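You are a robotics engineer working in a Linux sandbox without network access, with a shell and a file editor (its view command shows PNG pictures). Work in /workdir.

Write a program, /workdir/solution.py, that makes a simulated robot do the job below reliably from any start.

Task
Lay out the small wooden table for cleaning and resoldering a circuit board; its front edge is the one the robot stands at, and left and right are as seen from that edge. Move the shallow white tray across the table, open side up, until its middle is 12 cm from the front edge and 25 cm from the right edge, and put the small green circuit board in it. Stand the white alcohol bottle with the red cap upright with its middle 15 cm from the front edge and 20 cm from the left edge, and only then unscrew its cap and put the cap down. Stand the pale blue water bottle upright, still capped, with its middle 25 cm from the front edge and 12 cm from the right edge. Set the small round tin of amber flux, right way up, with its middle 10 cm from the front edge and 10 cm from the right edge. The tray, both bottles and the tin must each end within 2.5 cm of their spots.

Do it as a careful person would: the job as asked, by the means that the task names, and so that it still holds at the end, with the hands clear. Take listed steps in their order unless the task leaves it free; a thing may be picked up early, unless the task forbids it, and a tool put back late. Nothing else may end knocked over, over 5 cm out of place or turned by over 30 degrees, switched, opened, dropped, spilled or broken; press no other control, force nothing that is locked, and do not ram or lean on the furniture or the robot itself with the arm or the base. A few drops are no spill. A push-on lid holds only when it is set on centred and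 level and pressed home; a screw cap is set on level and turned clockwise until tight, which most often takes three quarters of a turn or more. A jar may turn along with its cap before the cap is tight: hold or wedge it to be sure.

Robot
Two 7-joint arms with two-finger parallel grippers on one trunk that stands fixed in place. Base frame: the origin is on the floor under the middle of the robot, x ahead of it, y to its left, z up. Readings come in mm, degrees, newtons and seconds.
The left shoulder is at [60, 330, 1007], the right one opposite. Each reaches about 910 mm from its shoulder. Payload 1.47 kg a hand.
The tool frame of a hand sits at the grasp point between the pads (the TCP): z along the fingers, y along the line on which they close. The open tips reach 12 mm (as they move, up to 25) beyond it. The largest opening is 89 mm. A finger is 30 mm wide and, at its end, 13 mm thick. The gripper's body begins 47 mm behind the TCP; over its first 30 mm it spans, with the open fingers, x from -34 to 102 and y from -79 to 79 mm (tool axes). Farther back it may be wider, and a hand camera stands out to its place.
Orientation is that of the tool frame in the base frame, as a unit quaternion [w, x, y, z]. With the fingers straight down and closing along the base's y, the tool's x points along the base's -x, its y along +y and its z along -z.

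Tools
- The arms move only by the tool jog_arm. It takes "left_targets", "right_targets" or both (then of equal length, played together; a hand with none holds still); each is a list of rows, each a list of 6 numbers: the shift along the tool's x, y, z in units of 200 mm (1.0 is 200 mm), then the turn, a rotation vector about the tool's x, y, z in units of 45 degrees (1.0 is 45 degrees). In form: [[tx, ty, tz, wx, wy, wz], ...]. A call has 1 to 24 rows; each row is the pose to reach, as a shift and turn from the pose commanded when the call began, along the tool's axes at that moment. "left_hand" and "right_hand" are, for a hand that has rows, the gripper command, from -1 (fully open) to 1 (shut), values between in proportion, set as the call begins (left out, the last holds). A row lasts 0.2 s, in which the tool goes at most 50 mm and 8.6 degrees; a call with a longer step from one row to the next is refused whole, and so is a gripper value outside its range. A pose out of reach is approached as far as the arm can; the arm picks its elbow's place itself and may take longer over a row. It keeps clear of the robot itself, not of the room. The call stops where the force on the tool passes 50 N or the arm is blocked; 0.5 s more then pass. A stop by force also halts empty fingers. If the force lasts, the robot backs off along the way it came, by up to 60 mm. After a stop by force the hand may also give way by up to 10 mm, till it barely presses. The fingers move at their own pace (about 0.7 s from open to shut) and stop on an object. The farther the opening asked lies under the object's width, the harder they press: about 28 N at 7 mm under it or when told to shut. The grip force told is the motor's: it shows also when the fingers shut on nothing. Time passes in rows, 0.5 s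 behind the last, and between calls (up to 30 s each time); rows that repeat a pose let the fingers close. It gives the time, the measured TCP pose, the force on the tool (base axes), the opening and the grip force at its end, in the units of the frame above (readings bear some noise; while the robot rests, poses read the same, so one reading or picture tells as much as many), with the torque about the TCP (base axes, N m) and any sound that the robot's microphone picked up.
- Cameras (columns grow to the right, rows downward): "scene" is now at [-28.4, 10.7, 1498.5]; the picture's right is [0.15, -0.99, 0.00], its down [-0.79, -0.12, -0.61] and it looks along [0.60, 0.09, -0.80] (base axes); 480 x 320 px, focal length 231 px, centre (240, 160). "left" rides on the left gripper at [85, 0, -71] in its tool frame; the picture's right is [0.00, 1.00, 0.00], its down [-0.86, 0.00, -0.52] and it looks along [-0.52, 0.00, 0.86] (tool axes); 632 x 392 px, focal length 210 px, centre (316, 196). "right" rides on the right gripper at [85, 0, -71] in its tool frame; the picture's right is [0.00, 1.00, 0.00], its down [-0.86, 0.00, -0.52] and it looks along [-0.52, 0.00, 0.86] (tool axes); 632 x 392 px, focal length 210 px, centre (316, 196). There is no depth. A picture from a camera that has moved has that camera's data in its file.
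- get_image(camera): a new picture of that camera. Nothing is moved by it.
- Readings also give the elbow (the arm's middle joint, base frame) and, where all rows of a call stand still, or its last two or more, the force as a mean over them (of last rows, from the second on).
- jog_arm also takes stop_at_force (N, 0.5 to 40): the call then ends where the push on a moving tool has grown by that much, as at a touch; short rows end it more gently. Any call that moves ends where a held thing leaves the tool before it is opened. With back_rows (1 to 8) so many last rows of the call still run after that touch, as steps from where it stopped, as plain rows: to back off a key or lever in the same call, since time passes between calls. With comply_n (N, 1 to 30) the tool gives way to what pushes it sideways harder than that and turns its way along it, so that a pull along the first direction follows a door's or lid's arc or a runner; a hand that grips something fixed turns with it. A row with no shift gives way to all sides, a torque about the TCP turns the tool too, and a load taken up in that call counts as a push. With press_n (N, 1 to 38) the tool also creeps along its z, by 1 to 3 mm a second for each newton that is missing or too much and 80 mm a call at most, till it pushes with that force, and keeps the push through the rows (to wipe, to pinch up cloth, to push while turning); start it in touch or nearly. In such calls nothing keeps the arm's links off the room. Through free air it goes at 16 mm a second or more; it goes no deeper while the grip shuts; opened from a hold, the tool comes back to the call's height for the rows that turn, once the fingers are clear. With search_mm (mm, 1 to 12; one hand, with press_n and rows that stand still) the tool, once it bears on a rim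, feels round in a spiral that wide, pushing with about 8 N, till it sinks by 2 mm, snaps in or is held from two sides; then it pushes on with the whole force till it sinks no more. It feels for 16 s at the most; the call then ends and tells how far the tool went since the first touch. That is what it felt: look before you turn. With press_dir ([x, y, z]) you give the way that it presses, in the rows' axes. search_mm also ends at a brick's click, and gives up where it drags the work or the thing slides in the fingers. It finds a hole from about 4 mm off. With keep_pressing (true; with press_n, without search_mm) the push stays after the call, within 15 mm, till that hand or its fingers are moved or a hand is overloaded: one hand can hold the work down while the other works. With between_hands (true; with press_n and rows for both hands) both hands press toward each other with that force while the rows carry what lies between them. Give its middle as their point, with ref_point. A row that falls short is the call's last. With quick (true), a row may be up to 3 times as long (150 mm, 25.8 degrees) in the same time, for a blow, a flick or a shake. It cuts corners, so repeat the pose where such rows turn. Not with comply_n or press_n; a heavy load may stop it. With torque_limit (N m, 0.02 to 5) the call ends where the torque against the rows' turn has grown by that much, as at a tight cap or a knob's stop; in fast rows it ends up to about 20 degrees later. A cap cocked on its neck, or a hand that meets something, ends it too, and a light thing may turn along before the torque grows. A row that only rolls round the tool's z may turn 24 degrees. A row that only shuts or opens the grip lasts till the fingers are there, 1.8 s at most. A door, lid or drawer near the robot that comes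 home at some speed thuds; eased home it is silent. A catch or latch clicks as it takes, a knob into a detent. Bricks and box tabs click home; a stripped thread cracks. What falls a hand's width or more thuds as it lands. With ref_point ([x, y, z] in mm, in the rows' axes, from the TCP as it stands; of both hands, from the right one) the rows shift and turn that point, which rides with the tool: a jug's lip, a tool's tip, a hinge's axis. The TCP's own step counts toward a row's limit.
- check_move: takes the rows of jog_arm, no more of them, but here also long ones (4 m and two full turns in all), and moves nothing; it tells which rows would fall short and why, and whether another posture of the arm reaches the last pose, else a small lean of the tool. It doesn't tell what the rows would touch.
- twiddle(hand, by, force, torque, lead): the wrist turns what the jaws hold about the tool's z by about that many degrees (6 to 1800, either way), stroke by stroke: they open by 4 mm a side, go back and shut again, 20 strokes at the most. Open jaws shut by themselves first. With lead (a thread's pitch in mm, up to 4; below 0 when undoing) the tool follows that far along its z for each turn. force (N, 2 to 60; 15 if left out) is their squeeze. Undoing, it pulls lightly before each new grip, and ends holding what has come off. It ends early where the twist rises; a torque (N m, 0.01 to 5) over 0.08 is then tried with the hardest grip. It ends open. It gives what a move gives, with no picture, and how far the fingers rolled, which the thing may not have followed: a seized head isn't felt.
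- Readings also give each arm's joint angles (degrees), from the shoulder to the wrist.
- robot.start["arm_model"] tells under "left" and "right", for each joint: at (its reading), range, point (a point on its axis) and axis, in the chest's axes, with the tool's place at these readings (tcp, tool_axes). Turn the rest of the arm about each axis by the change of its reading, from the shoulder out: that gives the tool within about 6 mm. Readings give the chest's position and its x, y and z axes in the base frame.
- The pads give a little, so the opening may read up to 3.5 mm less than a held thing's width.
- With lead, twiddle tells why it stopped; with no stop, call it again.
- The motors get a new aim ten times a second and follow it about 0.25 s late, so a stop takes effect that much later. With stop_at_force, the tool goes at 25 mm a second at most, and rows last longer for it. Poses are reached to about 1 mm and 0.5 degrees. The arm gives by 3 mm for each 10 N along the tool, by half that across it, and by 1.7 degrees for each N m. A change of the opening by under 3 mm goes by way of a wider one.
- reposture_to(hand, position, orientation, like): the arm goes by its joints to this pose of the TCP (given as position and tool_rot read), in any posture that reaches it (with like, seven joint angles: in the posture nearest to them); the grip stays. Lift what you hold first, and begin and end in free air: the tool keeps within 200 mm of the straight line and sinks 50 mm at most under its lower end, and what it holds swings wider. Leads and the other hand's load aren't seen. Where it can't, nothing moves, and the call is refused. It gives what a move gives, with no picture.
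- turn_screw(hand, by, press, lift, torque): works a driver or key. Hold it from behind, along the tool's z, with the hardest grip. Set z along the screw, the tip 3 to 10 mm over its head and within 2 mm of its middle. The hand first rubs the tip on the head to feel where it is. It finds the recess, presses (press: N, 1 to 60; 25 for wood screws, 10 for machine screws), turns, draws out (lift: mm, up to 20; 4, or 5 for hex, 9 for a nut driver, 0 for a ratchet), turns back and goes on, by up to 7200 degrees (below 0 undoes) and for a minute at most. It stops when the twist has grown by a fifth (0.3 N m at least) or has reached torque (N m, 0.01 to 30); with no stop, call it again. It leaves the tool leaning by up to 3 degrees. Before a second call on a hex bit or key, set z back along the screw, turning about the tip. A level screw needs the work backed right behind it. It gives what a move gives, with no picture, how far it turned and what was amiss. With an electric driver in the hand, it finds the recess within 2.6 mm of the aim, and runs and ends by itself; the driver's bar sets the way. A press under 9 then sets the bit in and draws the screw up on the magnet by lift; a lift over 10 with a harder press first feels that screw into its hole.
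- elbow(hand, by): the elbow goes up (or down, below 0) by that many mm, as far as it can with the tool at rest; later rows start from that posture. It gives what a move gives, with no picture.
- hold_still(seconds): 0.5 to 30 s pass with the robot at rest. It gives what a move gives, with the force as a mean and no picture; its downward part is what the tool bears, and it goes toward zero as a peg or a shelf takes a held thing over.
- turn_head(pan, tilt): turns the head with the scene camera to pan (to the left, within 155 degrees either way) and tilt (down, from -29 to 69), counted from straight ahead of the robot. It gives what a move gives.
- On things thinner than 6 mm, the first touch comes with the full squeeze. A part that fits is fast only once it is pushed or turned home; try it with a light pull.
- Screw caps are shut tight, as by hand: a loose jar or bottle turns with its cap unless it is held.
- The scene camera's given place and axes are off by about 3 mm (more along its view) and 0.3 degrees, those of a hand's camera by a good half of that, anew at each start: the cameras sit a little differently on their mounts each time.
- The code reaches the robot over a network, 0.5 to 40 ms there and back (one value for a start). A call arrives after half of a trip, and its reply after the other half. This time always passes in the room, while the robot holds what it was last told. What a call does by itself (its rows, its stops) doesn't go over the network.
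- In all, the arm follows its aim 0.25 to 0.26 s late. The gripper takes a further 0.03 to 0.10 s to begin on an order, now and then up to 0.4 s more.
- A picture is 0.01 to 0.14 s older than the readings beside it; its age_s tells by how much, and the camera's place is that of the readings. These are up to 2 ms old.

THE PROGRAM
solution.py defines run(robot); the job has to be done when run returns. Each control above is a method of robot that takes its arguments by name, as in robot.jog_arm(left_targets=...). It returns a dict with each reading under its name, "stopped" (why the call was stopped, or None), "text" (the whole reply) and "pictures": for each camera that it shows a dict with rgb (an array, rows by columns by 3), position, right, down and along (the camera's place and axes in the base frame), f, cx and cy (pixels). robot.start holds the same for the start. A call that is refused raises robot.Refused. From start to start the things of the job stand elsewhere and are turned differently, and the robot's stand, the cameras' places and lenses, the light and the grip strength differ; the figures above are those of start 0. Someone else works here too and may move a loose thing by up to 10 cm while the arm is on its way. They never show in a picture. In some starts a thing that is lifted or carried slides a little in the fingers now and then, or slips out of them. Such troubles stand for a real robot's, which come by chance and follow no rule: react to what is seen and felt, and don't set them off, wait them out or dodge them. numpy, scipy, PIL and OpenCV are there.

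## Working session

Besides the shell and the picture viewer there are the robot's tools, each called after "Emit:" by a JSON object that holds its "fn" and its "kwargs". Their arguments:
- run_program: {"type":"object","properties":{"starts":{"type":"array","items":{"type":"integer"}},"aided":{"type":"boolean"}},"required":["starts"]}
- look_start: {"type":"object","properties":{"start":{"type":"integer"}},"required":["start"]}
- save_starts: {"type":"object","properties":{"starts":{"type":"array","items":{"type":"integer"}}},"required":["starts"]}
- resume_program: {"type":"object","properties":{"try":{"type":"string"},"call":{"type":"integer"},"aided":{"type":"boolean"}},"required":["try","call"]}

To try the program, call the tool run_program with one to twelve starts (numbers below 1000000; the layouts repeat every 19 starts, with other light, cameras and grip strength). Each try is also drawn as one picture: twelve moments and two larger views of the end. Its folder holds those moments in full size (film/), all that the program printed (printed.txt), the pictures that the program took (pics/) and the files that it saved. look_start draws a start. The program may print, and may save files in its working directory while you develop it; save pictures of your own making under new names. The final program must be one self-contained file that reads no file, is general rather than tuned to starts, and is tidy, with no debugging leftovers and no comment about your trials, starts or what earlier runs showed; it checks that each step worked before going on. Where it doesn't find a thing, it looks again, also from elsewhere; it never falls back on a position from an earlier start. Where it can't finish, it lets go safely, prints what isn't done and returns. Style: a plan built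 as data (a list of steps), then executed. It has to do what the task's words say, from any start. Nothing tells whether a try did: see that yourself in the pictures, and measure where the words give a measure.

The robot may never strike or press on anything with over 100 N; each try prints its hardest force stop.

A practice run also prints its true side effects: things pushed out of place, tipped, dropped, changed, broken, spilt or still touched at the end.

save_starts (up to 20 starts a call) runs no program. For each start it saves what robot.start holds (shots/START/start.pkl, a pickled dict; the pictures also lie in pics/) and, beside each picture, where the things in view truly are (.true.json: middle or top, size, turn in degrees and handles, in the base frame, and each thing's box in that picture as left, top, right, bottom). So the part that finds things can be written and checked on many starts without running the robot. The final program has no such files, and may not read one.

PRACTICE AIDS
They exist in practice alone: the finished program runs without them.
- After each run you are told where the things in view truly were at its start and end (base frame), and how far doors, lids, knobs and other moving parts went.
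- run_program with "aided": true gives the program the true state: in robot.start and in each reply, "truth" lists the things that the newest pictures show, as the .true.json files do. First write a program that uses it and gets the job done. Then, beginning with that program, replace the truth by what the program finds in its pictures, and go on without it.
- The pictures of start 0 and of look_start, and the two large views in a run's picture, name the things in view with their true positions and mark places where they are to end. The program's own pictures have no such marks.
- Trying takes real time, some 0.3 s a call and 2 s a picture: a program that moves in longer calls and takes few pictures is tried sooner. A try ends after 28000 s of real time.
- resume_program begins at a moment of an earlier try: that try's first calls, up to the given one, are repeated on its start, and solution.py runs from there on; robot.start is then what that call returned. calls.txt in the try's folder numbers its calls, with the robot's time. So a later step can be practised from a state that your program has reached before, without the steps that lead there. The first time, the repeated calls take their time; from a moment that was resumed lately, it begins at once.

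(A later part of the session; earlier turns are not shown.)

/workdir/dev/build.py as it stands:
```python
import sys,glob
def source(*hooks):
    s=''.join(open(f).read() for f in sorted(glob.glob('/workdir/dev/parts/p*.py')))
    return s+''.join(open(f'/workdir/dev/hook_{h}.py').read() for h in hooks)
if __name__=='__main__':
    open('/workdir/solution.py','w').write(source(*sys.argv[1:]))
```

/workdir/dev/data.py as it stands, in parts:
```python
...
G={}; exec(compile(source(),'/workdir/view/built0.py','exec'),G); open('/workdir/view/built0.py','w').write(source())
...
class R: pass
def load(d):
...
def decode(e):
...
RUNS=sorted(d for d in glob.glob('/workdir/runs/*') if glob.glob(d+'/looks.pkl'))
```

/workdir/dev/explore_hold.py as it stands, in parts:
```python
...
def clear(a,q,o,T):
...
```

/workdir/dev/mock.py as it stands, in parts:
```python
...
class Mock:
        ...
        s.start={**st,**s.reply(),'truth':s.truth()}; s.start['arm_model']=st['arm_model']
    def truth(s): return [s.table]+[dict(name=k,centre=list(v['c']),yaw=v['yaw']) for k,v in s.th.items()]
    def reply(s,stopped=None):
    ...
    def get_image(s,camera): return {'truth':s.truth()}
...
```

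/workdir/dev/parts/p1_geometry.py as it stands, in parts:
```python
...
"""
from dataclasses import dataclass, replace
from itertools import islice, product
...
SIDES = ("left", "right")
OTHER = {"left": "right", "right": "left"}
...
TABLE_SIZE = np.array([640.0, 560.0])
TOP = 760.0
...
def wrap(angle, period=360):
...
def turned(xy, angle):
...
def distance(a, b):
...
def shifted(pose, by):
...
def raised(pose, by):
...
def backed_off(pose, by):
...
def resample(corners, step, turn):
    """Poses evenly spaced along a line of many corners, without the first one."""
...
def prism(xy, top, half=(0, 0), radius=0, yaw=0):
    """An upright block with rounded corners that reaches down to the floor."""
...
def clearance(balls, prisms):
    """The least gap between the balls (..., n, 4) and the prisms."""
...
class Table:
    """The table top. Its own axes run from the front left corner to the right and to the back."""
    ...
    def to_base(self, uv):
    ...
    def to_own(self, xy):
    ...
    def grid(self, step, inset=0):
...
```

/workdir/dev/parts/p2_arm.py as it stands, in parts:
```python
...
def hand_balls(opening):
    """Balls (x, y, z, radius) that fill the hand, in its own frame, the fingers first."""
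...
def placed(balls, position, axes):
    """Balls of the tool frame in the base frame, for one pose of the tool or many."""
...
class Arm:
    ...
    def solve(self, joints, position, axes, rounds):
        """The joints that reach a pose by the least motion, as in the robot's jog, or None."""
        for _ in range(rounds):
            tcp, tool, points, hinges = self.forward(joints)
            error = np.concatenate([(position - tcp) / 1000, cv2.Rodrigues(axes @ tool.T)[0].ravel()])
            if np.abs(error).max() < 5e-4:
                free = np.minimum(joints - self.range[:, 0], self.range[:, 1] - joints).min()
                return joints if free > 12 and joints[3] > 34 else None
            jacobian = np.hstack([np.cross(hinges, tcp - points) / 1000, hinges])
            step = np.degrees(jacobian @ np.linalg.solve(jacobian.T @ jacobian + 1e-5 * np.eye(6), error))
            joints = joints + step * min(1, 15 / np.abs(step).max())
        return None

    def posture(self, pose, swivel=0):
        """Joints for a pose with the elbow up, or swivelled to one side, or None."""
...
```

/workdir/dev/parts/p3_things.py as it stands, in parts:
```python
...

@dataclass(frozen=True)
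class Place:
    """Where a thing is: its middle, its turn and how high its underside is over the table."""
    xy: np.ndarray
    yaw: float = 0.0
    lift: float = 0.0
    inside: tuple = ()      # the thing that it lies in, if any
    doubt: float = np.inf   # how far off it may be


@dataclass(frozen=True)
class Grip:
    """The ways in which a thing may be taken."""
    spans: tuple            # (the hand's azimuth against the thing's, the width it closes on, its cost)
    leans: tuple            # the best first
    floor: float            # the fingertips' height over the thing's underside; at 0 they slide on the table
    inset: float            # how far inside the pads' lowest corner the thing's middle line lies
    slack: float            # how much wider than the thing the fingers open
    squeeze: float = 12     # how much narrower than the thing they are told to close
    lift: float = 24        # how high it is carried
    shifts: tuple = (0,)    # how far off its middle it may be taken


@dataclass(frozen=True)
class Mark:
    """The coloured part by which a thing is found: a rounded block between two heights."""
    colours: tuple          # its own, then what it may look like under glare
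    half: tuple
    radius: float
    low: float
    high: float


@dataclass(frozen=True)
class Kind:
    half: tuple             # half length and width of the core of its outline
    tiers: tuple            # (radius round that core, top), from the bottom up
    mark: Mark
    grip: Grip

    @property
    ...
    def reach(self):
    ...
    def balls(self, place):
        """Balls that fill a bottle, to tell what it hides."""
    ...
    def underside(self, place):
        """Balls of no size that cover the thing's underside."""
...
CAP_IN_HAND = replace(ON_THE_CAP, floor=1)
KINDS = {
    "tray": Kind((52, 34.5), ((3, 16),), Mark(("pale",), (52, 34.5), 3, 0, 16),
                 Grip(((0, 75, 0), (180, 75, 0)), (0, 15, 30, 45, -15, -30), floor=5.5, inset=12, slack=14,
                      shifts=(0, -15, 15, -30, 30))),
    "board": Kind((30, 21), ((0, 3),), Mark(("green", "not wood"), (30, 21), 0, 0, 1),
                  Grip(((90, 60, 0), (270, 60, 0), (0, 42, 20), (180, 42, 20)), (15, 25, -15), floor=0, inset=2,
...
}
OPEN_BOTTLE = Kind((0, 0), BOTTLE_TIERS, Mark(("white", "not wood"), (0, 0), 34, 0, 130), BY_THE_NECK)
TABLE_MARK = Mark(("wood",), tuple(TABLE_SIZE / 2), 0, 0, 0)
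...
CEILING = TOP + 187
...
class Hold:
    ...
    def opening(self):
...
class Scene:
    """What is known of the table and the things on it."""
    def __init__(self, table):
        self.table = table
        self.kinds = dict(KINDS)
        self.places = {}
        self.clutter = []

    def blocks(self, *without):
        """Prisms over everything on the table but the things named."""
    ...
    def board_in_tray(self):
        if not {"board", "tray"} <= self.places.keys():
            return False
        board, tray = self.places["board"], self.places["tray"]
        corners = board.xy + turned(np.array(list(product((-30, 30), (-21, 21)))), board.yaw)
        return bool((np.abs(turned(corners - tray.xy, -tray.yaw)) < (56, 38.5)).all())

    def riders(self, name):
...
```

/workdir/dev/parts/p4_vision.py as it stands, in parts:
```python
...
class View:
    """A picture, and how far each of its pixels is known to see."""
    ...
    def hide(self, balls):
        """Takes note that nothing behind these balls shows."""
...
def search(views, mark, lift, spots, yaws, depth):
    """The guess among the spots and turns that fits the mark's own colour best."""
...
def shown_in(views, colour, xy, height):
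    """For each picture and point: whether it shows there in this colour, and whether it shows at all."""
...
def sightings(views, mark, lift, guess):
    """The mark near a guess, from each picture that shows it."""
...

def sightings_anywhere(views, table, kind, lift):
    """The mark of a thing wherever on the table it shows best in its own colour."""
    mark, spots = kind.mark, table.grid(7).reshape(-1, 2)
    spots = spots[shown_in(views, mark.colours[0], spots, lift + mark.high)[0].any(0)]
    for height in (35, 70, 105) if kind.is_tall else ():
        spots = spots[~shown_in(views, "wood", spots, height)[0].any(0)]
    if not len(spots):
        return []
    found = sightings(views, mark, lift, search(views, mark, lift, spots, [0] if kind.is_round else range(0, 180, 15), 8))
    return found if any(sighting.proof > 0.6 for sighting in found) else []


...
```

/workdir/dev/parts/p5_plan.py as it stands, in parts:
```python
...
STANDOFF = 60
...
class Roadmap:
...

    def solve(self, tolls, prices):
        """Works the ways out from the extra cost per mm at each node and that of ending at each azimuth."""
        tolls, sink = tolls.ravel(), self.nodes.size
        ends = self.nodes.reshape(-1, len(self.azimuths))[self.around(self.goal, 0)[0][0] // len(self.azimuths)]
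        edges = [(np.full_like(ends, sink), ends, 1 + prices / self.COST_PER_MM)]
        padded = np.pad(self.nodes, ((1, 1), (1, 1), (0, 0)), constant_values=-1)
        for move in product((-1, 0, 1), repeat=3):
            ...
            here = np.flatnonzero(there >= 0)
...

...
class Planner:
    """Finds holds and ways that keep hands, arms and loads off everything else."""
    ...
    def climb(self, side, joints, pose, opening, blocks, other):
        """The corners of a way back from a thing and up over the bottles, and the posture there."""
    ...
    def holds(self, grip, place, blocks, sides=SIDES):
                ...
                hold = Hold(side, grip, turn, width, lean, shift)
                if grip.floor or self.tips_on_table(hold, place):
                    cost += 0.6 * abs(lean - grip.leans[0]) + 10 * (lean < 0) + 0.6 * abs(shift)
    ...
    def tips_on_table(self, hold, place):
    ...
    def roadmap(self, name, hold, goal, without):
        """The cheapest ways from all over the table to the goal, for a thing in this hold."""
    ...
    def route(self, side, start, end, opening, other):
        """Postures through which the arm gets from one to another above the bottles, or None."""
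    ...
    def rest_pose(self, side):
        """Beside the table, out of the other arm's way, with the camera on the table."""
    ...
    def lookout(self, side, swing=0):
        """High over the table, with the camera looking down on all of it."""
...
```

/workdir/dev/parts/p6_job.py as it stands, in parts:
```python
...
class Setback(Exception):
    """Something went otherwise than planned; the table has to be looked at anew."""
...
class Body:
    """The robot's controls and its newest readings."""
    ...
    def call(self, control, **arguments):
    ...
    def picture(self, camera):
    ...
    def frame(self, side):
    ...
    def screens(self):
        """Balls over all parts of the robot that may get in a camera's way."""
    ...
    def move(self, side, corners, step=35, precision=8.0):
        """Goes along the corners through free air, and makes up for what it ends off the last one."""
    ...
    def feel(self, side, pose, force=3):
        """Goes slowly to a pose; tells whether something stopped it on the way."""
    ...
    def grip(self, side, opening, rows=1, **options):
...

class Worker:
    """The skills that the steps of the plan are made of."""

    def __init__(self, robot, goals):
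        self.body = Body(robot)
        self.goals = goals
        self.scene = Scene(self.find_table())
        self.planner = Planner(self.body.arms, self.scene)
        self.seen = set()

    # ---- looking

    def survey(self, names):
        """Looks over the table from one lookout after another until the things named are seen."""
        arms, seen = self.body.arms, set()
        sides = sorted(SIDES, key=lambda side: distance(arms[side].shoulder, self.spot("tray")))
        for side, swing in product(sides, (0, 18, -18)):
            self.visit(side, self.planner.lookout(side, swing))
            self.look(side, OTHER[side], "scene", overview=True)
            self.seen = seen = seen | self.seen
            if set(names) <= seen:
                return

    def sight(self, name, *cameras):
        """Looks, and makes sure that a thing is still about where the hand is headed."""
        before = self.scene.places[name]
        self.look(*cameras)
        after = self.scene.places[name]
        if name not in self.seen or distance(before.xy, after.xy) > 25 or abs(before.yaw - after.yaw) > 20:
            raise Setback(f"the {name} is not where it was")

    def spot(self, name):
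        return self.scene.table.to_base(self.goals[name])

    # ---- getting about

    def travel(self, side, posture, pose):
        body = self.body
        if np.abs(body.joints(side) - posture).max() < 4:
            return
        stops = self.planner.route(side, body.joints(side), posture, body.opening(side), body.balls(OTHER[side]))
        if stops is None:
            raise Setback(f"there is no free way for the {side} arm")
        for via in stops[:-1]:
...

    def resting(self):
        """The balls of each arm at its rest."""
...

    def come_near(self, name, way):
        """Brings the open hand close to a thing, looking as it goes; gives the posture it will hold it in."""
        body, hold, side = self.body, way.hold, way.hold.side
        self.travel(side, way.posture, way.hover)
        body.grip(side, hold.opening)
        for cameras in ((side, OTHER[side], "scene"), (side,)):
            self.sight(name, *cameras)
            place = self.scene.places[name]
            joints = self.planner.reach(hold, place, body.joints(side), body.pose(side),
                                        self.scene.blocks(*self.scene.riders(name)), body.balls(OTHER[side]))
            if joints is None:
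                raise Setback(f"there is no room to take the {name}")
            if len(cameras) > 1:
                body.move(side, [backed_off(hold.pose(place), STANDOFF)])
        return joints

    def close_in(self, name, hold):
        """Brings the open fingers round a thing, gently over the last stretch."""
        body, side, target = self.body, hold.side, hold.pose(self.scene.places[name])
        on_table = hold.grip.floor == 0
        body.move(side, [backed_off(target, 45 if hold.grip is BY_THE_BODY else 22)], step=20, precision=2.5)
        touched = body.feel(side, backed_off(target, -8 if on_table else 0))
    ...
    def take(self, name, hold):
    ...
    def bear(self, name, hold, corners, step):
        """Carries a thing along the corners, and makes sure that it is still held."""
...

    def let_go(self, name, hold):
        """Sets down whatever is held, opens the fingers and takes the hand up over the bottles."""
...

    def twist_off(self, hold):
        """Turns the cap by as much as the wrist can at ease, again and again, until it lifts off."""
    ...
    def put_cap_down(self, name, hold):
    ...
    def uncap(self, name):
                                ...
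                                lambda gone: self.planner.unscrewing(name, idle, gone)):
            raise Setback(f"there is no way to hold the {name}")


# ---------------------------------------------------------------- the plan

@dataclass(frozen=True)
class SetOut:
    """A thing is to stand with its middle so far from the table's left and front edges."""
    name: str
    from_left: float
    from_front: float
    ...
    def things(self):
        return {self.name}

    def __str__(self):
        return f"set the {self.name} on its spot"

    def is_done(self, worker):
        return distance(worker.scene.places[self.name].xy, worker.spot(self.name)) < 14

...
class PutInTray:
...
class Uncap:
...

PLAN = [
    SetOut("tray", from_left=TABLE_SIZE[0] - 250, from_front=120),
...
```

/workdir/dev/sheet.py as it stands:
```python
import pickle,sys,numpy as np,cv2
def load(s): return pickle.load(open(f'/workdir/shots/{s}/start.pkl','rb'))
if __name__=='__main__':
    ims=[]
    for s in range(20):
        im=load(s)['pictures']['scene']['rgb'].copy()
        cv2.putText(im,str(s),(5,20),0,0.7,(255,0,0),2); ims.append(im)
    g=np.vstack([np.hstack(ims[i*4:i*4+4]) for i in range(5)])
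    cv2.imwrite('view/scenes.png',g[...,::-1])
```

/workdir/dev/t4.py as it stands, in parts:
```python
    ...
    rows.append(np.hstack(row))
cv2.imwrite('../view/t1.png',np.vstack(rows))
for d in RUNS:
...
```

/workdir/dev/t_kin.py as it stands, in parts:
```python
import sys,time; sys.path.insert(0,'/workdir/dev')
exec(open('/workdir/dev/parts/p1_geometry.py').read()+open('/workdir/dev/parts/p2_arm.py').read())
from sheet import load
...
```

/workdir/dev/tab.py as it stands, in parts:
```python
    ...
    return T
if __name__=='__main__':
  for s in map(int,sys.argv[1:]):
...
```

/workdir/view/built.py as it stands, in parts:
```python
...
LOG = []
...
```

```bash
cd /workdir/dev; export OMP_NUM_THREADS=1 OPENBLAS_NUM_THREADS=1; python3 - <<'E'
def edit(f,*pairs):
    s=open(f).read()
    for a,b in pairs:
        assert s.count(a)==1,(f,a,s.count(a))
        s=s.replace(a,b)
    open(f,'w').write(s)
def between(f,a,b,new):
    s=open(f).read(); i=s.index(a); j=s.index(b,i) if b else len(s); open(f,'w').write(s[:i]+new+s[j:])

edit('parts/p1_geometry.py',("from dataclasses","from collections import Counter\nfrom dataclasses"))
edit('parts/p2_arm.py',
('''                free = np.minimum(joints - self.range[:, 0], self.range[:, 1] - joints).min()
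                return joints if free > 12 and joints[3] > 34 else None
''','''                return joints if self.is_easy(joints) else None
'''),
('''    def solve(self''','''    def is_easy(self, joints):
        """No joint is near its end, the elbow is bent, and the hand's camera is well off the forearm."""
        free = np.minimum(joints - self.range[:, 0], self.range[:, 1] - joints).min()
        return free > 12 and joints[3] > 34 and min(joints[5], 0) * np.cos(np.radians(joints[6])) > -47

    def solve(self'''))
edit('parts/p3_things.py',
('''    high: float
''','''    high: float
    vagueness: float = 1
'''),
('Mark(("white", "not wood"), (0, 0), 34, 0, 130)','Mark(("white",), (0, 0), 33, 22, 138, vagueness=2)'),
('''        self.clutter = []

''','''        self.cells = table.grid(5, inset=15)
        self.is_cluttered = np.zeros(self.cells.shape[:2], bool)
        self.clutter = []

'''),
('''        return bool((np.abs(turned(corners - tray.xy, -tray.yaw)) < (56, 38.5)).all())
''','''        room = np.add((55, 37.5), min(np.hypot(board.doubt, tray.doubt), 8))
        return bool((np.abs(turned(corners - tray.xy, -tray.yaw)) < room).all())

    def note_cap(self, bottle, is_on):
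        self.kinds[bottle] = KINDS[bottle] if is_on else OPEN_BOTTLE
        self.places.pop("cap", None)
'''))
between('parts/p4_vision.py','def sightings_anywhere',None,'''def sightings_among(views, kind, lift, spots):
    """The mark of a thing at whichever of the spots it shows best in its own colour."""
    mark = kind.mark
    spots = spots[shown_in(views, mark.colours[0], spots, lift + mark.high - 10 * kind.is_tall)[0].any(0)]
    for height in (35, 70, 105) if kind.is_tall else ():
        spots = spots[~shown_in(views, "wood", spots, height)[0].any(0)]
    if not len(spots):
        return []
    guess = search(views, mark, lift, spots, [0] if kind.is_round else range(0, 180, 15), 8)
    found = sightings(views, mark, lift, guess)
    return found if any(sighting.proof > 0.6 and sighting.doubt < 25 for sighting in found) else []


def locate(views, kind, known, spots, least=0.5):
    """Where a thing is, at its known place or else at one of the spots, or None if the pictures don't show."""
    lift = known.lift if known else 0.0
    found = sightings(views, kind.mark, lift, np.array([*known.xy, known.yaw])) if known else []
    best = max((sighting.score for sighting in found), default=0)
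    if best < 0.8:
        others = sightings_among(views, kind, lift, spots)
        found = others if any(sighting.score > best + 0.1 for sighting in others) else found
    if not any(sighting.score > least for sighting in found):
        return None
    weights = np.array([sighting.doubt for sighting in found]) ** -2.0
    x, y, yaw = np.average([sighting.guess for sighting in found], axis=0, weights=weights)
    place = Place(np.array([x, y]), yaw, lift, doubt=kind.mark.vagueness / np.sqrt(weights.sum()))
    if known is None:
        return place
    if known.doubt < place.doubt / 1.5 and distance(known.xy, place.xy) < np.clip(2 * place.doubt, 12, 25):
        return known
    return replace(place, yaw=known.yaw + wrap(yaw - known.yaw, 180))


def observe(views, scene, overview):
    """Brings the scene up to date with the pictures, and tells which things they show."""
    seen, everywhere = set(), scene.table.grid(7).reshape(-1, 2)
    for name in ("water bottle", "alcohol bottle", "tray", "board", "tin", "cap"):
        known = scene.places.get(name)
        spots = everywhere[np.linalg.norm(everywhere - known.xy, axis=1) < 160] if known and not overview else everywhere
        if scene.kinds[name] is OPEN_BOTTLE and locate(views, KINDS[name], known, spots, least=0.8):
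            scene.note_cap(name, is_on=True)
        if name == "cap" and scene.kinds["alcohol bottle"] is not OPEN_BOTTLE:
            seen |= {"cap"} if "alcohol bottle" in seen else set()
        elif place := locate(views, scene.kinds[name], known, spots):
            scene.places[name] = place
            seen.add(name)
            for view in views if scene.kinds[name].is_tall else ():
                view.hide(scene.kinds[name].balls(place))
    note_clutter(views if overview else [], scene)
    return seen


def note_clutter(views, scene):
    """Puts prisms over whatever else lies on the table."""
    if views:
        odd, shows = shown_in(views, "not wood", scene.cells, 8)
        scene.is_cluttered = np.where(shows.any(0), (odd == shows).all(0), scene.is_cluttered)
    points = np.pad(scene.cells, ((0, 0), (0, 0), (0, 2)))[:, :, None] + (0, 0, TOP, 0)
    known = [block for name, place in scene.places.items() for block in scene.kinds[name].blocks(place)]
    scene.is_cluttered &= clearance(points, known) > 12
    mask = cv2.morphologyEx(scene.is_cluttered.astype(np.uint8), cv2.MORPH_OPEN, np.ones((3, 3), np.uint8))
    count, labels = cv2.connectedComponents(cv2.dilate(mask, np.ones((3, 3), np.uint8)))
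    boxes = [cv2.minAreaRect(np.float32(scene.cells[labels == label])) for label in range(1, count)]
    scene.clutter = [prism(middle, TOP + 40, np.divide(size, 2), 4, yaw) for middle, size, yaw in boxes]


''')
edit('parts/p5_plan.py',
("if grip.floor or self.tips_on_table(hold, place):","if self.failed.count(hold) < 2 and (grip.floor or self.tips_on_table(hold, place)):"))

f='parts/p6_job.py'
between(f,'    def __init__(self, robot, goals):','    def resting(self):','''    def __init__(self, robot, goals):
        self.body = Body(robot)
        self.goals = goals
        self.seen = set()
        views = self.first_views()
        self.settle_on(views)
        self.visit(self.sides()[0], self.planner.lookout(self.sides()[0]))
        closer = self.views(*CAMERAS)
        self.settle_on(views + closer)
        observe(views, self.scene, overview=True)
        self.seen = observe(closer, self.scene, overview=True)

    def spot(self, name):
        return self.scene.table.to_base(self.goals[name])

    def sides(self):
        """The arm that is nearer to the work first."""
        return sorted(SIDES, key=lambda side: distance(self.body.arms[side].shoulder, self.spot("tray")))

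    # ---- looking

    def first_views(self):
        """Pictures that show the table; the head looks round if those of the start don't."""
        body = self.body
        views = [View(picture, body.screens()) for picture in body.robot.start["pictures"].values()]
        for pan in (0, -45, 45, -90, 90):
            if find_table(views):
                break
            body.call("turn_head", pan=pan, tilt=50)
            views = [View(body.picture("scene"), body.screens())]
        return views

    def settle_on(self, views):
        table = find_table(views)
        if table is None:
            raise Setback("the table is not to be seen")
        self.scene = Scene(table)
        self.planner = Planner(self.body.arms, self.scene)

    def views(self, *cameras):
        return [View(self.body.picture(camera), self.body.screens(), self.scene.table) for camera in cameras]

    def look(self, *cameras, overview=False):
        """Tells which things these cameras show now."""
        shown = observe(self.views(*cameras), self.scene, overview)
        self.seen |= shown
        return shown

    def survey(self, names):
        """Looks over the table from one lookout after another; tells whether the things named were seen."""
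        for side, swing in product(self.sides(), (0, 18, -18)):
            try:
                self.visit(side, self.planner.lookout(side, swing))
            except Setback as setback:
                print(f"looking round: {setback}")
            self.look(*CAMERAS, overview=True)
            if self.knows(names):
                return True
        return False

    def knows(self, names):
        """Whether the things named were seen since they were last disturbed, and all others at some time."""
        return names <= self.seen and KINDS.keys() - {"cap"} <= self.scene.places.keys()

    def sight(self, name, *cameras):
        """Looks, and makes sure that a thing is still as it was where the hand is headed."""
        before, kind = self.scene.places[name], self.scene.kinds[name]
        is_shown = name in self.look(*cameras) and self.scene.kinds[name] is kind
        after = self.scene.places[name]
        if not is_shown or distance(before.xy, after.xy) > 15 or abs(before.yaw - after.yaw) > 20:
            raise Setback(f"the {name} is not where it was")

    # ---- getting about

    def withdraw(self, side):
        """Takes the hand back from whatever it is at and up over the bottles."""
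        body = self.body
        pose, hand = body.pose(side), placed(hand_balls(body.opening(side)), *body.frame(side))
        if (hand[:, 2] - hand[:, 3]).min() < CEILING + 5:
            blocks = [block for block in self.scene.blocks() if clearance(hand, [block]) > 2]
            way = self.planner.climb(side, body.joints(side), pose, body.opening(side), blocks, body.balls(OTHER[side]))
            back = backed_off(pose, STANDOFF)
            body.move(side, way[0] if way else [back, raised(back, max(CEILING + 60 - back[2], 0))], step=30)

    def travel(self, side, posture, pose):
        body = self.body
        if posture is None:
            raise Setback(f"the {side} arm can't reach there")
        if np.abs(body.joints(side) - posture).max() < 4:
            return
        self.withdraw(side)
        stops = self.planner.route(side, body.joints(side), posture, body.opening(side), body.balls(OTHER[side]))
        if stops is None:
            raise Setback(f"there is no free way for the {side} arm")
        for via in stops[:-1]:
            body.swing(side, via)
        body.swing(side, posture, pose)

    def is_resting(self, side):
        return np.linalg.norm((self.body.pose(side) - self.planner.rest_pose(side))[:3]) < 15

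    def rest(self, side):
        if not self.is_resting(side):
            pose = self.planner.rest_pose(side)
            self.travel(side, self.body.arms[side].posture(pose), pose)

    def visit(self, side, pose):
        self.rest(OTHER[side])
        self.travel(side, self.body.arms[side].posture(pose), pose)

''')
between(f,'    def come_near(self','    def close_in(self','''    def come_near(self, name, way):
        """Brings the open hand close to a thing, looking as it goes; gives the posture it will hold it in."""
        body, hold, side = self.body, way.hold, way.hold.side
        self.travel(side, way.posture, way.hover)
        body.grip(side, hold.opening)
        self.aim(name, hold, OTHER[side], "scene", side)
        body.move(side, [backed_off(hold.pose(self.scene.places[name]), STANDOFF)])
        return self.aim(name, hold, "scene", side)

    def aim(self, name, hold, *cameras):
        """Looks at a thing, and gives the posture in which the hand will get to it from where it is."""
        body, scene, side = self.body, self.scene, hold.side
        self.sight(name, *cameras)
        joints = self.planner.reach(hold, scene.places[name], body.joints(side), body.pose(side),
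                                    scene.blocks(*scene.riders(name)), body.balls(OTHER[side]))
        if joints is None:
            self.planner.failed.append(hold)
            raise Setback(f"there is no room to take the {name}")
        return joints

''')
between(f,'    def let_go(self','    def twist_off(self','''    def let_go(self, hold):
        """Sets down whatever is held, opens the fingers and takes the hand away."""
        body, side = self.body, hold.side
        pose, standing = body.pose(side), hold.pose(Place(np.zeros(2)))[2]
        if abs(body.opening(side) - hold.width) < 4.5 and pose[2] > standing + 4:
            body.feel(side, raised(pose, standing - 5 - pose[2]))
        if body.opening(side) < hold.opening - 3:
            body.grip(side, hold.opening)
        self.withdraw(side)

    # ---- whole actions

    def transfer(self, name, way, goal):
        """Picks a thing up, carries it low over the table and sets it down at the goal."""
        body, scene, hold, side = self.body, self.scene, way.hold, way.hold.side
        self.rest(OTHER[side])
        try:
            joints = self.come_near(name, way)
            if distance(scene.places[name].xy, goal.xy) < TOLERANCE:
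                return
            riders = scene.riders(name)
            roads = self.planner.roadmap(name, hold, goal, riders)
            poses = self.planner.carry(name, hold, roads, goal, joints, riders, body.balls(OTHER[side]))
            if poses is None:
                self.planner.failed.append(hold)
                raise Setback(f"there is no free way for the {name}")
            self.take(name, hold)
            self.carry(name, hold, poses, goal)
        finally:
            scene.places.update({thing: replace(place, lift=0.0) for thing, place in scene.places.items()})
            self.let_go(hold)
        self.seen -= set(riders)
        self.look("scene", side)

    def carry(self, name, hold, poses, goal):
        """Takes the thing held along the poses to its goal, and back again if it can't be put there after all."""
        scene, kind = self.scene, self.scene.kinds[name]
        step = 16 if kind.is_tall else 24
        way = [poses[0], *resample(poses, step - 1, 6.5)]
        self.bear(name, hold, way[:1], step=10)
        self.bear(name, hold, way[1:], step)
        start = {rider: scene.places[rider] for rider in scene.riders(name)}
        turn = 0.0 if kind.is_round else poses[-1][3] - poses[0][3]
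        for rider, place in start.items():
            scene.places[rider] = Place(goal.xy + turned(place.xy - start[name].xy, turn), place.yaw + turn, hold.grip.lift)
        if not self.line_up(name, hold, goal):
            self.bear(name, hold, way[-2::-1], step)
            scene.places.update(start)
            raise Setback(f"the place for the {name} is not as it was")

    def line_up(self, name, hold, goal):
        """Sees how the thing sits in the fingers and brings it right over its goal; tells whether that is free."""
        scene = self.scene
        self.look("scene", hold.side)
        held, turn = scene.places[name], 0.0
        blocks = scene.blocks(*scene.riders(name), *goal.inside)
        if goal.inside:
            goal = scene.places[goal.inside[0]]
            turn = wrap(goal.yaw - held.yaw, 90)
        end = Place(goal.xy, held.yaw + turn, doubt=held.doubt + 1)
        if distance(held.xy, end.xy) > 30 or clearance(scene.kinds[name].underside(end), blocks) < -10:
            return False
        if distance(held.xy, end.xy) > 2.5 or abs(turn) > 3:
            self.bear(name, hold, [shifted(self.body.pose(hold.side), [*(end.xy - held.xy), 0, turn])], step=10)
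        scene.places[name] = end
        return True

    def unscrew(self, name, steadying, turning):
        """One hand steadies the bottle while the other takes its cap off and puts that down."""
        hold = turning.hold
        self.rest(hold.side)
        try:
            self.come_near(name, steadying)
            self.take(name, steadying.hold)
            try:
                self.come_near(name, turning)
                self.close_in(name, hold)
                self.scene.note_cap(name, is_on=False)
                self.twist_off(hold)
                hold = replace(hold, grip=CAP_IN_HAND)
                self.put_cap_down(name, hold)
            finally:
                self.let_go(hold)
                self.rest(hold.side)
        finally:
            self.let_go(steadying.hold)
        self.seen -= {name, "cap"}
        self.look(*CAMERAS)

''')
edit(f,('''class Worker:
''','''CAMERAS = ("scene", "left", "right")
TOLERANCE = 12


class Worker:
'''),
('''            raise Setback(f"there is no way to hold the {name}")
''','''            raise Setback(f"there is no way to hold the {name}")

    def stand_back(self):
        """Looks at everything anew, takes both hands away, and looks once more."""
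        self.seen = set()
        self.survey(KINDS.keys())
        for side in SIDES:
            self.rest(side)
        self.look(*CAMERAS)
'''),
("worker.spot(self.name)) < 14","worker.spot(self.name)) < TOLERANCE"),
('''        return {self.name}

    def __str__(self):
        return f"unscrew''','''        return {self.name, "cap"}

    def __str__(self):
        return f"unscrew'''))
between(f,'PLAN = [',None,'''@dataclass(frozen=True)
class StandBack:
    things = frozenset()

    def __str__(self):
        return "take the hands clear"

    def is_done(self, worker):
        return all(worker.is_resting(side) for side in SIDES)

    def attempt(self, worker):
        worker.stand_back()


PLAN = [
    SetOut("tray", from_left=TABLE_SIZE[0] - 250, from_front=120),
    PutInTray("board"),
    SetOut("alcohol bottle", from_left=200, from_front=150),
    Uncap("alcohol bottle"),
    SetOut("water bottle", from_left=TABLE_SIZE[0] - 120, from_front=250),
    SetOut("tin", from_left=TABLE_SIZE[0] - 100, from_front=100),
    StandBack(),
]
ATTEMPTS = 10


def undone(worker):
    """The steps that are not seen to be done."""
    return [step for step in PLAN if not (step.things <= worker.seen and step.is_done(worker))]


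def next_step(worker, attempts):
    """The first step to be done, passing over those that were given up and those that build on them."""
    stuck = set()
    for step in undone(worker):
        if attempts[step] < ATTEMPTS and not stuck & step.things:
            return step
        stuck |= step.things
    return None


def execute(worker):
    attempts = Counter()
    while step := next_step(worker, attempts):
        if step.things and not worker.knows(step.things):
            if not worker.survey(step.things):
                print(f"{step}: not everything is to be seen")
                attempts[step] += ATTEMPTS // 2
            continue
        attempts[step] += 1
        try:
            step.attempt(worker)
        except Setback as setback:
            print(f"{step}: {setback}")
            worker.seen = set()


def run(robot):
    goals = {step.name: (step.from_left, step.from_front) for step in PLAN if isinstance(step, SetOut)}
    try:
        worker = Worker(robot, goals)
    except Setback as setback:
        print(f"nothing is done: {setback}")
        return
    execute(worker)
    for step in undone(worker):
        print(f"not done: {step}")
    if not undone(worker):
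        print("the table is laid out")
''')
E
cat > hook_oracle.py <<'E'


# ======== development hooks: truth instead of vision (mock only)
NAMES = {"parts tray": "tray", "bare logic board": "board", "flux tin": "tin", "alcohol bottle": "alcohol bottle",
         "distilled water bottle": "water bottle"}
_R = []
def find_table(views):
    t = [t for t in _R[0].start["truth"] if t["name"] == "side table" and "centre" in t][0]
    return Table(np.array(t["centre"][:2]), t["yaw"])
def _first(self):
    _R[:] = [self.body.robot]; return []
def observe(views, scene, overview):
    seen = set()
    for t in _R[0].get_image(camera="scene")["truth"]:
        if "centre" not in t: continue
        name = NAMES.get(t["name"])
        if t["name"] == "lid" and t["centre"][2] < TOP + 40: name = "cap"
        if not name: continue
        old = scene.places.get(name)
        yaw = 0.0 if KINDS[name].is_round else t["yaw"] if old is None else old.yaw + wrap(t["yaw"] - old.yaw, 180)
        xy = np.array(t["centre"][:2], float) + _R[0].noise()
        scene.places[name] = Place(xy, yaw, old.lift if old else 0.0, doubt=2.0)
        seen.add(name)
    if scene.kinds["alcohol bottle"] is OPEN_BOTTLE and "lid" not in _R[0].th: scene.note_cap("alcohol bottle", True)
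    if scene.kinds["alcohol bottle"] is not OPEN_BOTTLE: seen.add("cap")
    T = scene.table
    scene.clutter = [prism(T.to_base((400, 490)), TOP + 40, (150, 25), 0, T.yaw)]
    return seen
Worker.first_views, Worker.views = _first, lambda self, *c: []
E
cat > hook_trace.py <<'E'


# ======== development hooks: tracing
import time as _time, pickle as _pickle, builtins as _b
np.set_printoptions(precision=1, suppress=True, linewidth=170)
_W = []; LOG = []; _OUT = []; _SHOTS = []
_NAMES = {"parts tray": "tray", "bare logic board": "board", "flux tin": "tin", "alcohol bottle": "alcohol bottle", "distilled water bottle": "water bottle"}
def note(*a):
    if _OUT: _b.print(*a, file=_OUT[0], flush=True)
    else: _b.print(*a)
def print(*a):
    if _OUT: note(*a)
    _b.print(*a)
def _tab(p):
    if not _W or not hasattr(_W[0], "scene"): return np.round(p)
    T = _W[0].scene.table
    return np.round(np.r_[turned(p[:2] - T.middle, -T.yaw) + TABLE_SIZE / 2, p[2] - TOP, wrap(p[3] - T.yaw), p[4]], 1)
_call = Body.call
def _traced(self, control, **k):
    t0 = _time.time()
    side = k.get("hand") or ("left" if "left_targets" in k else "right")
    try:
        r = _call(self, control, **k)
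    except Setback as e:
        note("   !!", control, side, e); raise
    opts = {a: (round(b, 2) if isinstance(b, float) else b) for a, b in k.items() if a in ("stop_at_force", "press_n", "left_hand", "right_hand", "force")}
    extra = [l for l in r["text"].split("\n") if not l.startswith(("left_", "right_", "chest", "head ", "t:", "left joints", "right joints"))]
    if control == "reposture_to": opts = "dq=%.1f" % np.abs(self.joints(side) - k["like"]).max()
    note("  %6.1f %-9s %s %s J%s w%.1f g%.1f F%s %s %s" % (r["t"], control[:9], side[0].upper(), _tab(self.pose(side)), np.round(self.joints(side)).astype(int).tolist(),
          self.opening(side), r[side + "_grasp_force"], r[side + "_force"], opts or "", " | ".join(extra)[:110]))
    return r
Body.call = _traced
def _picture(self, camera):
    r = self.robot.get_image(camera=camera); p = r["pictures"][camera]
    _SHOTS.append((camera, {**{k: v for k, v in p.items() if k != "rgb"}, "png": cv2.imencode(".png", np.ascontiguousarray(p["rgb"]))[1]}, r.get("truth", [])))
    return p
Body.picture = _picture
_observe = observe
def observe(views, scene, overview):
    lifts = {n: p.lift for n, p in scene.places.items()}; before = dict(scene.places); t0 = _time.process_time()
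    seen = _observe(views, scene, overview)
    if _OUT:
        shots = _SHOTS[:] if not (len(LOG) == 0 and not before) else []
        truth = {_NAMES[t["name"]]: t for c, p, ts in shots for t in ts if t["name"] in _NAMES and "centre" in t}
        def one(n):
            p = scene.places.get(n)
            if p is None or n not in seen: return n[:3] + " -"
            s = "%s %s d%.0f" % (n[:3], scene.table.to_own(p.xy).round().astype(int).tolist(), p.doubt) + ("=" if p is before.get(n) else "")
            if n in truth: s += " e%.0f" % distance(p.xy, truth[n]["centre"])
            return s
        note("   look#%d" % len(LOG), "".join(c[0] for c, _, _ in shots), "|", " | ".join(one(n) for n in KINDS), "| clutter", len(scene.clutter), "cpu %.1f" % (_time.process_time() - t0))
        if shots:
            LOG.append(dict(pics={c: p for c, p, _ in shots}, truth={c: t for c, _, t in shots}, overview=overview, lifts=lifts, before={n: (p.xy, p.yaw, p.lift, p.doubt) for n, p in before.items()},
                            after={n: (p.xy, p.yaw, p.lift, p.doubt) for n, p in scene.places.items()}, seen=seen, clutter=scene.clutter, table=(scene.table.middle, scene.table.yaw),
                            now={k: v for k, v in _W[0].body.now.items() if k not in ("pictures", "truth", "text", "arm_model")},
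                            open=scene.kinds["alcohol bottle"] is OPEN_BOTTLE))
            _SHOTS.clear()
    return seen
def _wrap(cls, name):
    f = getattr(cls, name)
    def g(self, *a, **k):
        if not _W: _W.append(self)
        def show(x):
            if isinstance(x, Approach): h = x.hold; return "%s turn%.0f w%.0f lean%.0f shift%.0f" % (h.side, h.turn, h.width, h.lean, h.shift)
            if isinstance(x, Place): return str(_tab(np.r_[x.xy, TOP + x.lift, x.yaw, 0])[:4])
            return str(x)
        if name != "first_views": note(name.upper(), *[show(x) for x in a], "cpu %.1f" % _time.process_time())
        return f(self, *a, **k)
    setattr(cls, name, g)
for _n in ("first_views", "transfer", "unscrew", "survey", "set_aside"): _wrap(Worker, _n)
_run = run
def run(robot):
    _W.clear(); LOG.clear(); _SHOTS.clear()
    if not hasattr(robot, "th"): _OUT[:] = [open("trace.txt", "w")]
    try:
        _run(robot)
    finally:
        if LOG:
            _pickle.dump(dict(log=LOG, start={k: v for k, v in robot.start.items()}), open("looks.pkl", "wb"))
E
python3 - <<'E'
s=open('/workdir/dev/mock.py').read()
s=s.replace("    def truth(s)","    sigma=0; rng=np.random.default_rng(0)\n    def noise(s): return s.rng.normal(0,s.sigma,2)\n    def truth(s)")
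open('/workdir/dev/mock.py','w').write(s)
E
(timeout 550 python3 mock.py 0 1 2 3 4 5 6 7 8 9 > ../view/m0.txt 2>&1 & timeout 550 python3 mock.py 10 11 12 13 14 15 16 17 18 > ../view/m1.txt 2>&1; wait); cat ../view/m0.txt ../view/m1.txt | grep -v -E "TRANSFER|laid out" | cut -c1-150
```

```text
== start 0 sim 156 s, cpu 11 s, repostures 15
    UNSCREW alcohol bottle right turn90 w69 lean85 shift0 left turn255 w35 lean0 shift0 cpu 6.6
== start 1 sim 165 s, cpu 10 s, repostures 18
    UNSCREW alcohol bottle right turn60 w69 lean85 shift0 left turn255 w35 lean0 shift0 cpu 17.8
== start 2 sim 164 s, cpu 12 s, repostures 17
    UNSCREW alcohol bottle right turn90 w69 lean85 shift0 left turn255 w35 lean0 shift0 cpu 28.3
== start 3 sim 158 s, cpu 10 s, repostures 16
    UNSCREW alcohol bottle right turn60 w69 lean85 shift0 left turn270 w35 lean0 shift0 cpu 38.4
== start 4 sim 165 s, cpu 11 s, repostures 18
    UNSCREW alcohol bottle right turn60 w69 lean85 shift0 left turn255 w35 lean0 shift0 cpu 49.5
== start 5 sim 160 s, cpu 11 s, repostures 15
    UNSCREW alcohol bottle right turn90 w69 lean85 shift0 left turn255 w35 lean0 shift0 cpu 59.1
== start 6 sim 157 s, cpu 9 s, repostures 17
    UNSCREW alcohol bottle right turn90 w69 lean85 shift0 left turn255 w35 lean0 shift0 cpu 70.1
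== start 7 sim 167 s, cpu 11 s, repostures 17
    SET_ASIDE alcohol bottle [446. -92.] [ 629.2 -148.6] cpu 76.1
    UNSCREW alcohol bottle right turn60 w69 lean85 shift0 left turn255 w35 lean0 shift0 cpu 79.5
== start 8 sim 155 s, cpu 8 s, repostures 16
    UNSCREW alcohol bottle right turn90 w69 lean85 shift0 left turn255 w35 lean0 shift0 cpu 88.9
== start 9 sim 167 s, cpu 10 s, repostures 18
    UNSCREW alcohol bottle right turn90 w69 lean85 shift0 left turn270 w35 lean0 shift0 cpu 96.3
== start 10 sim 163 s, cpu 11 s, repostures 17
    UNSCREW alcohol bottle right turn90 w69 lean85 shift0 left turn255 w35 lean0 shift0 cpu 7.9
== start 11 sim 156 s, cpu 10 s, repostures 16
    UNSCREW alcohol bottle right turn90 w69 lean85 shift0 left turn255 w35 lean0 shift0 cpu 17.2
== start 12 sim 163 s, cpu 12 s, repostures 15
    UNSCREW alcohol bottle right turn90 w69 lean85 shift0 left turn255 w35 lean0 shift0 cpu 28.6
== start 13 sim 163 s, cpu 14 s, repostures 17
    UNSCREW alcohol bottle right turn90 w69 lean85 shift0 left turn255 w35 lean0 shift0 cpu 44.2
== start 14 sim 156 s, cpu 8 s, repostures 15
    UNSCREW alcohol bottle right turn90 w69 lean85 shift0 left turn255 w35 lean0 shift0 cpu 53.1
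== start 15 sim 163 s, cpu 23 s, repostures 17
    UNSCREW alcohol bottle left turn270 w69 lean85 shift0 right turn300 w35 lean0 shift0 cpu 72.5
== start 16 sim 156 s, cpu 13 s, repostures 15
    UNSCREW alcohol bottle right turn90 w69 lean85 shift0 left turn255 w35 lean0 shift0 cpu 86.8
== start 17 sim 157 s, cpu 9 s, repostures 16
    UNSCREW alcohol bottle right turn60 w69 lean85 shift0 left turn255 w35 lean0 shift0 cpu 96.6
== start 18 sim 168 s, cpu 9 s, repostures 19
    UNSCREW alcohol bottle right turn60 w69 lean85 shift0 left turn270 w35 lean0 shift0 cpu 105.9
```

```bash
cd /workdir/dev; export OMP_NUM_THREADS=1 OPENBLAS_NUM_THREADS=1; cat > ev_first.py <<'E'
from data import *
from sheet import load as lstart
from tab import truth
import time
def top(view,pic,scene):
    T=scene.table; u,v=np.meshgrid(np.arange(-20,660,2.5),np.arange(580,-20,-2.5)); P=np.dstack([T.to_base(np.dstack([u,v])),np.full(u.shape,765.)])
    own=(P-view.position)@view.axes.T; px=(own[...,:2]/own[...,2:]*view.focal+view.centre).astype(np.float32)
    im=cv2.remap(np.ascontiguousarray(pic['rgb'][...,::-1]),px[...,0],px[...,1],1)
    def draw(bl,col):
        for x,y,yaw,hx,hy,r,t in bl:
            rim=np.array([x,y])+G['turned'](G['outline']((hx,hy),r)[0],yaw); q=(T.to_own(rim)-(-20,580))/(2.5,-2.5)
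            cv2.polylines(im,[cv2.convexHull(q.astype(np.int32))],True,col,1)
    draw(scene.clutter,(0,0,255)); draw([scene.kinds[n].blocks(p)[0] for n,p in scene.places.items()],(0,255,0))
    return im
def errs(scene,known,seen):
    return ' '.join('%s:%s'%(n[:3],'%.0f/%.0f'%(G['distance'](scene.places[n].xy,known[n]['centre']),scene.places[n].doubt) if n in seen else '--') for n in known)
if __name__=='__main__':
  for n in range(20):
    r=R(); r.start=lstart(n); body=G['Body'](r); T=truth(n); t=T['side table']; scene=G['Scene'](G['Table'](np.array(t['centre'][:2]),t['yaw']))
    views=[G['View'](p,body.screens()) for p in r.start['pictures'].values()]; t0=time.time(); seen=G['observe'](views,scene,True)
    print(n,errs(scene,{NAMES[k]:T[k] for k in NAMES},seen),len(scene.clutter),'%.1f'%(time.time()-t0))
  tiles=[]
  for d in RUNS[:15]:
    body,table,D=load(d); scene=G['Scene'](table); e=D['log'][0]
    G['observe']([G['View'](p,body.screens()) for p in D['start']['pictures'].values()],scene,True)
    body.now=e['now']; pics=decode(e); views=[G['View'](p,body.screens(),table) for p in pics.values()]; seen=G['observe'](views,scene,True)
    print(d[-10:],errs(scene,e['known'],seen),len(scene.clutter)); im=top(views[0],list(pics.values())[0],scene); cv2.putText(im,d[-7:],(2,12),0,0.4,(0,255,255),1); tiles.append(im)
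  while len(tiles)%5: tiles.append(tiles[0]*0)
  cv2.imwrite('../view/t1.png',np.vstack([np.hstack(tiles[i:i+5]) for i in range(0,len(tiles),5)]))
E
timeout 550 python3 ev_first.py
```

```text
0 tra:3/3 boa:1/2 tin:1/2 alc:1/2 wat:15/11 3 2.0
1 tra:0/6 boa:3/3 tin:2/2 alc:2/3 wat:13/11 3 2.0
2 tra:2/3 boa:3/2 tin:2/2 alc:2/2 wat:5/4 3 1.9
3 tra:1/3 boa:0/3 tin:1/3 alc:1/2 wat:2/7 3 2.2
4 tra:4/4 boa:0/3 tin:3/3 alc:1/3 wat:4/15 3 1.8
5 tra:2/3 boa:2/3 tin:3/3 alc:3/3 wat:7/5 3 1.8
6 tra:1/3 boa:2/3 tin:3/3 alc:2/2 wat:2/5 3 1.5
7 tra:3/4 boa:4/2 tin:4/4 alc:2/2 wat:4/8 3 1.8
8 tra:3/3 boa:2/3 tin:2/2 alc:2/3 wat:6/7 3 1.9
9 tra:1/2 boa:2/2 tin:1/2 alc:2/3 wat:2/5 3 1.4
10 tra:2/3 boa:3/3 tin:3/3 alc:4/3 wat:5/5 3 2.0
11 tra:1/3 boa:2/3 tin:1/3 alc:2/3 wat:4/6 3 1.9
12 tra:4/3 boa:2/3 tin:1/2 alc:1/2 wat:1/4 3 1.6
13 tra:1/5 boa:2/3 tin:2/2 alc:2/2 wat:2/4 3 1.9
14 tra:3/3 boa:1/3 tin:1/2 alc:2/2 wat:2/6 3 2.2
15 tra:4/4 boa:0/3 tin:1/4 alc:1/4 wat:-- 4 2.1
16 tra:3/4 boa:0/3 tin:1/2 alc:1/2 wat:3/5 3 1.9
17 tra:4/3 boa:0/3 tin:1/3 alc:2/3 wat:5/7 3 2.3
18 tra:5/5 boa:1/5 tin:3/3 alc:2/2 wat:5/6 3 2.0
19 tra:3/3 boa:3/3 tin:3/2 alc:4/2 wat:4/6 4 1.7
012_start0 tra:1/3 boa:1/3 alc:2/2 wat:2/3 tin:1/2 2
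12_start15 tra:1/4 boa:2/3 alc:0/3 wat:2/4 tin:3/5 3
014_start1 tra:3/3 boa:2/3 alc:1/4 wat:2/4 tin:2/2 3
14_start12 tra:1/3 boa:2/3 alc:2/2 wat:2/3 tin:1/2 3
14_start15 tra:0/4 boa:2/3 alc:0/3 wat:2/4 tin:3/5 3
14_start16 tra:2/3 boa:2/3 alc:1/2 wat:2/3 tin:1/2 3
014_start2 tra:1/3 boa:2/3 alc:1/2 wat:1/3 tin:2/2 2
014_start3 tra:3/3 boa:2/3 alc:3/2 wat:3/3 tin:4/4 2
014_start4 tra:3/3 boa:1/3 alc:1/2 wat:2/4 tin:3/3 3
014_start5 tra:3/3 boa:5/3 alc:5/2 wat:6/3 tin:5/4 3
014_start6 tra:1/4 boa:2/4 alc:2/2 wat:2/3 tin:3/3 3
014_start7 tra:0/3 boa:4/2 alc:2/2 wat:1/4 tin:1/4 3
014_start8 tra:2/4 boa:2/3 alc:3/2 wat:1/4 tin:2/2 3
014_start9 tra:3/3 boa:2/2 alc:4/2 wat:3/3 tin:1/2 3
```

View /workdir/view/t1.png

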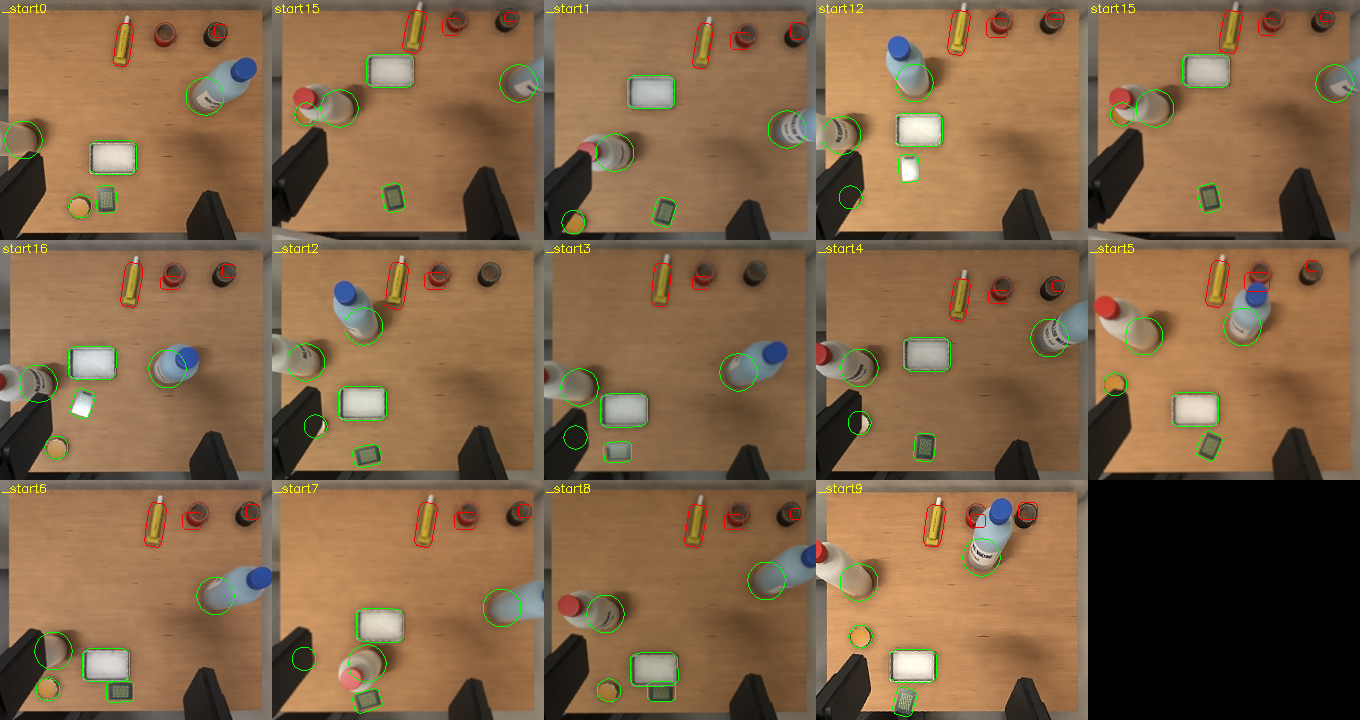

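```bash
cd /workdir/dev; export OMP_NUM_THREADS=1 OPENBLAS_NUM_THREADS=1; python3 - <<'E'
f='parts/p4_vision.py'; s=open(f).read()
s=s.replace('''        odd, shows = shown_in(views, "not wood", scene.cells, 8)
        scene.is_cluttered = np.where(shows.any(0), (odd == shows).all(0), scene.is_cluttered)
''','''        wooden, shows = shown_in(views, "wood", scene.cells, 8)
        scene.is_cluttered = np.where(shows.any(0), ~wooden.any(0), scene.is_cluttered)
''').replace("np.divide(size, 2), 4, yaw)","np.divide(size, 2), 8, yaw)")
open(f,'w').write(s)
E
timeout 550 python3 ev_first.py | awk '{printf "%s ", (NF==8? $7:$NF)}'
```

```text
3 3 3 3 3 3 3 3 3 3 3 3 3 3 3 4 3 3 3 4 3 3 3 3 3 4 3 3 3 4 3 3 3 3 
```

View /workdir/view/t1.png

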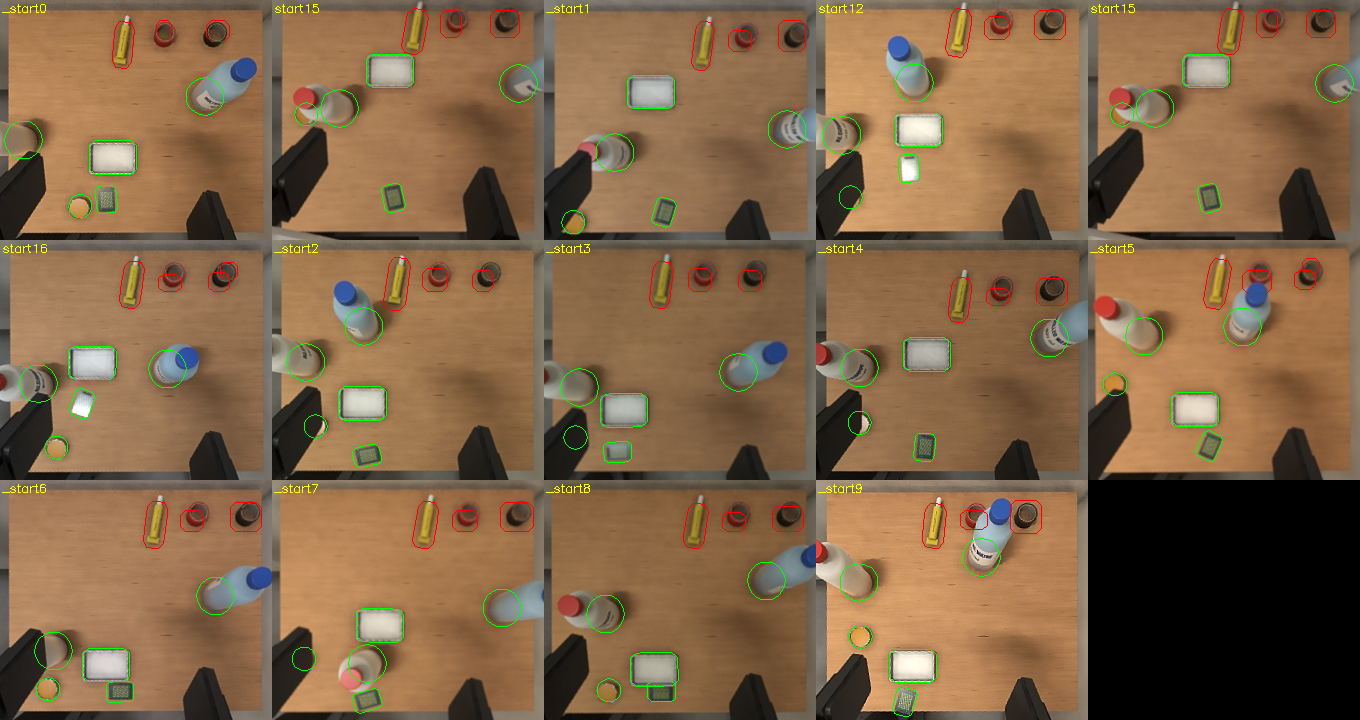

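```bash
cd /workdir; python3 dev/build.py trace
```

```text
(no output)
```

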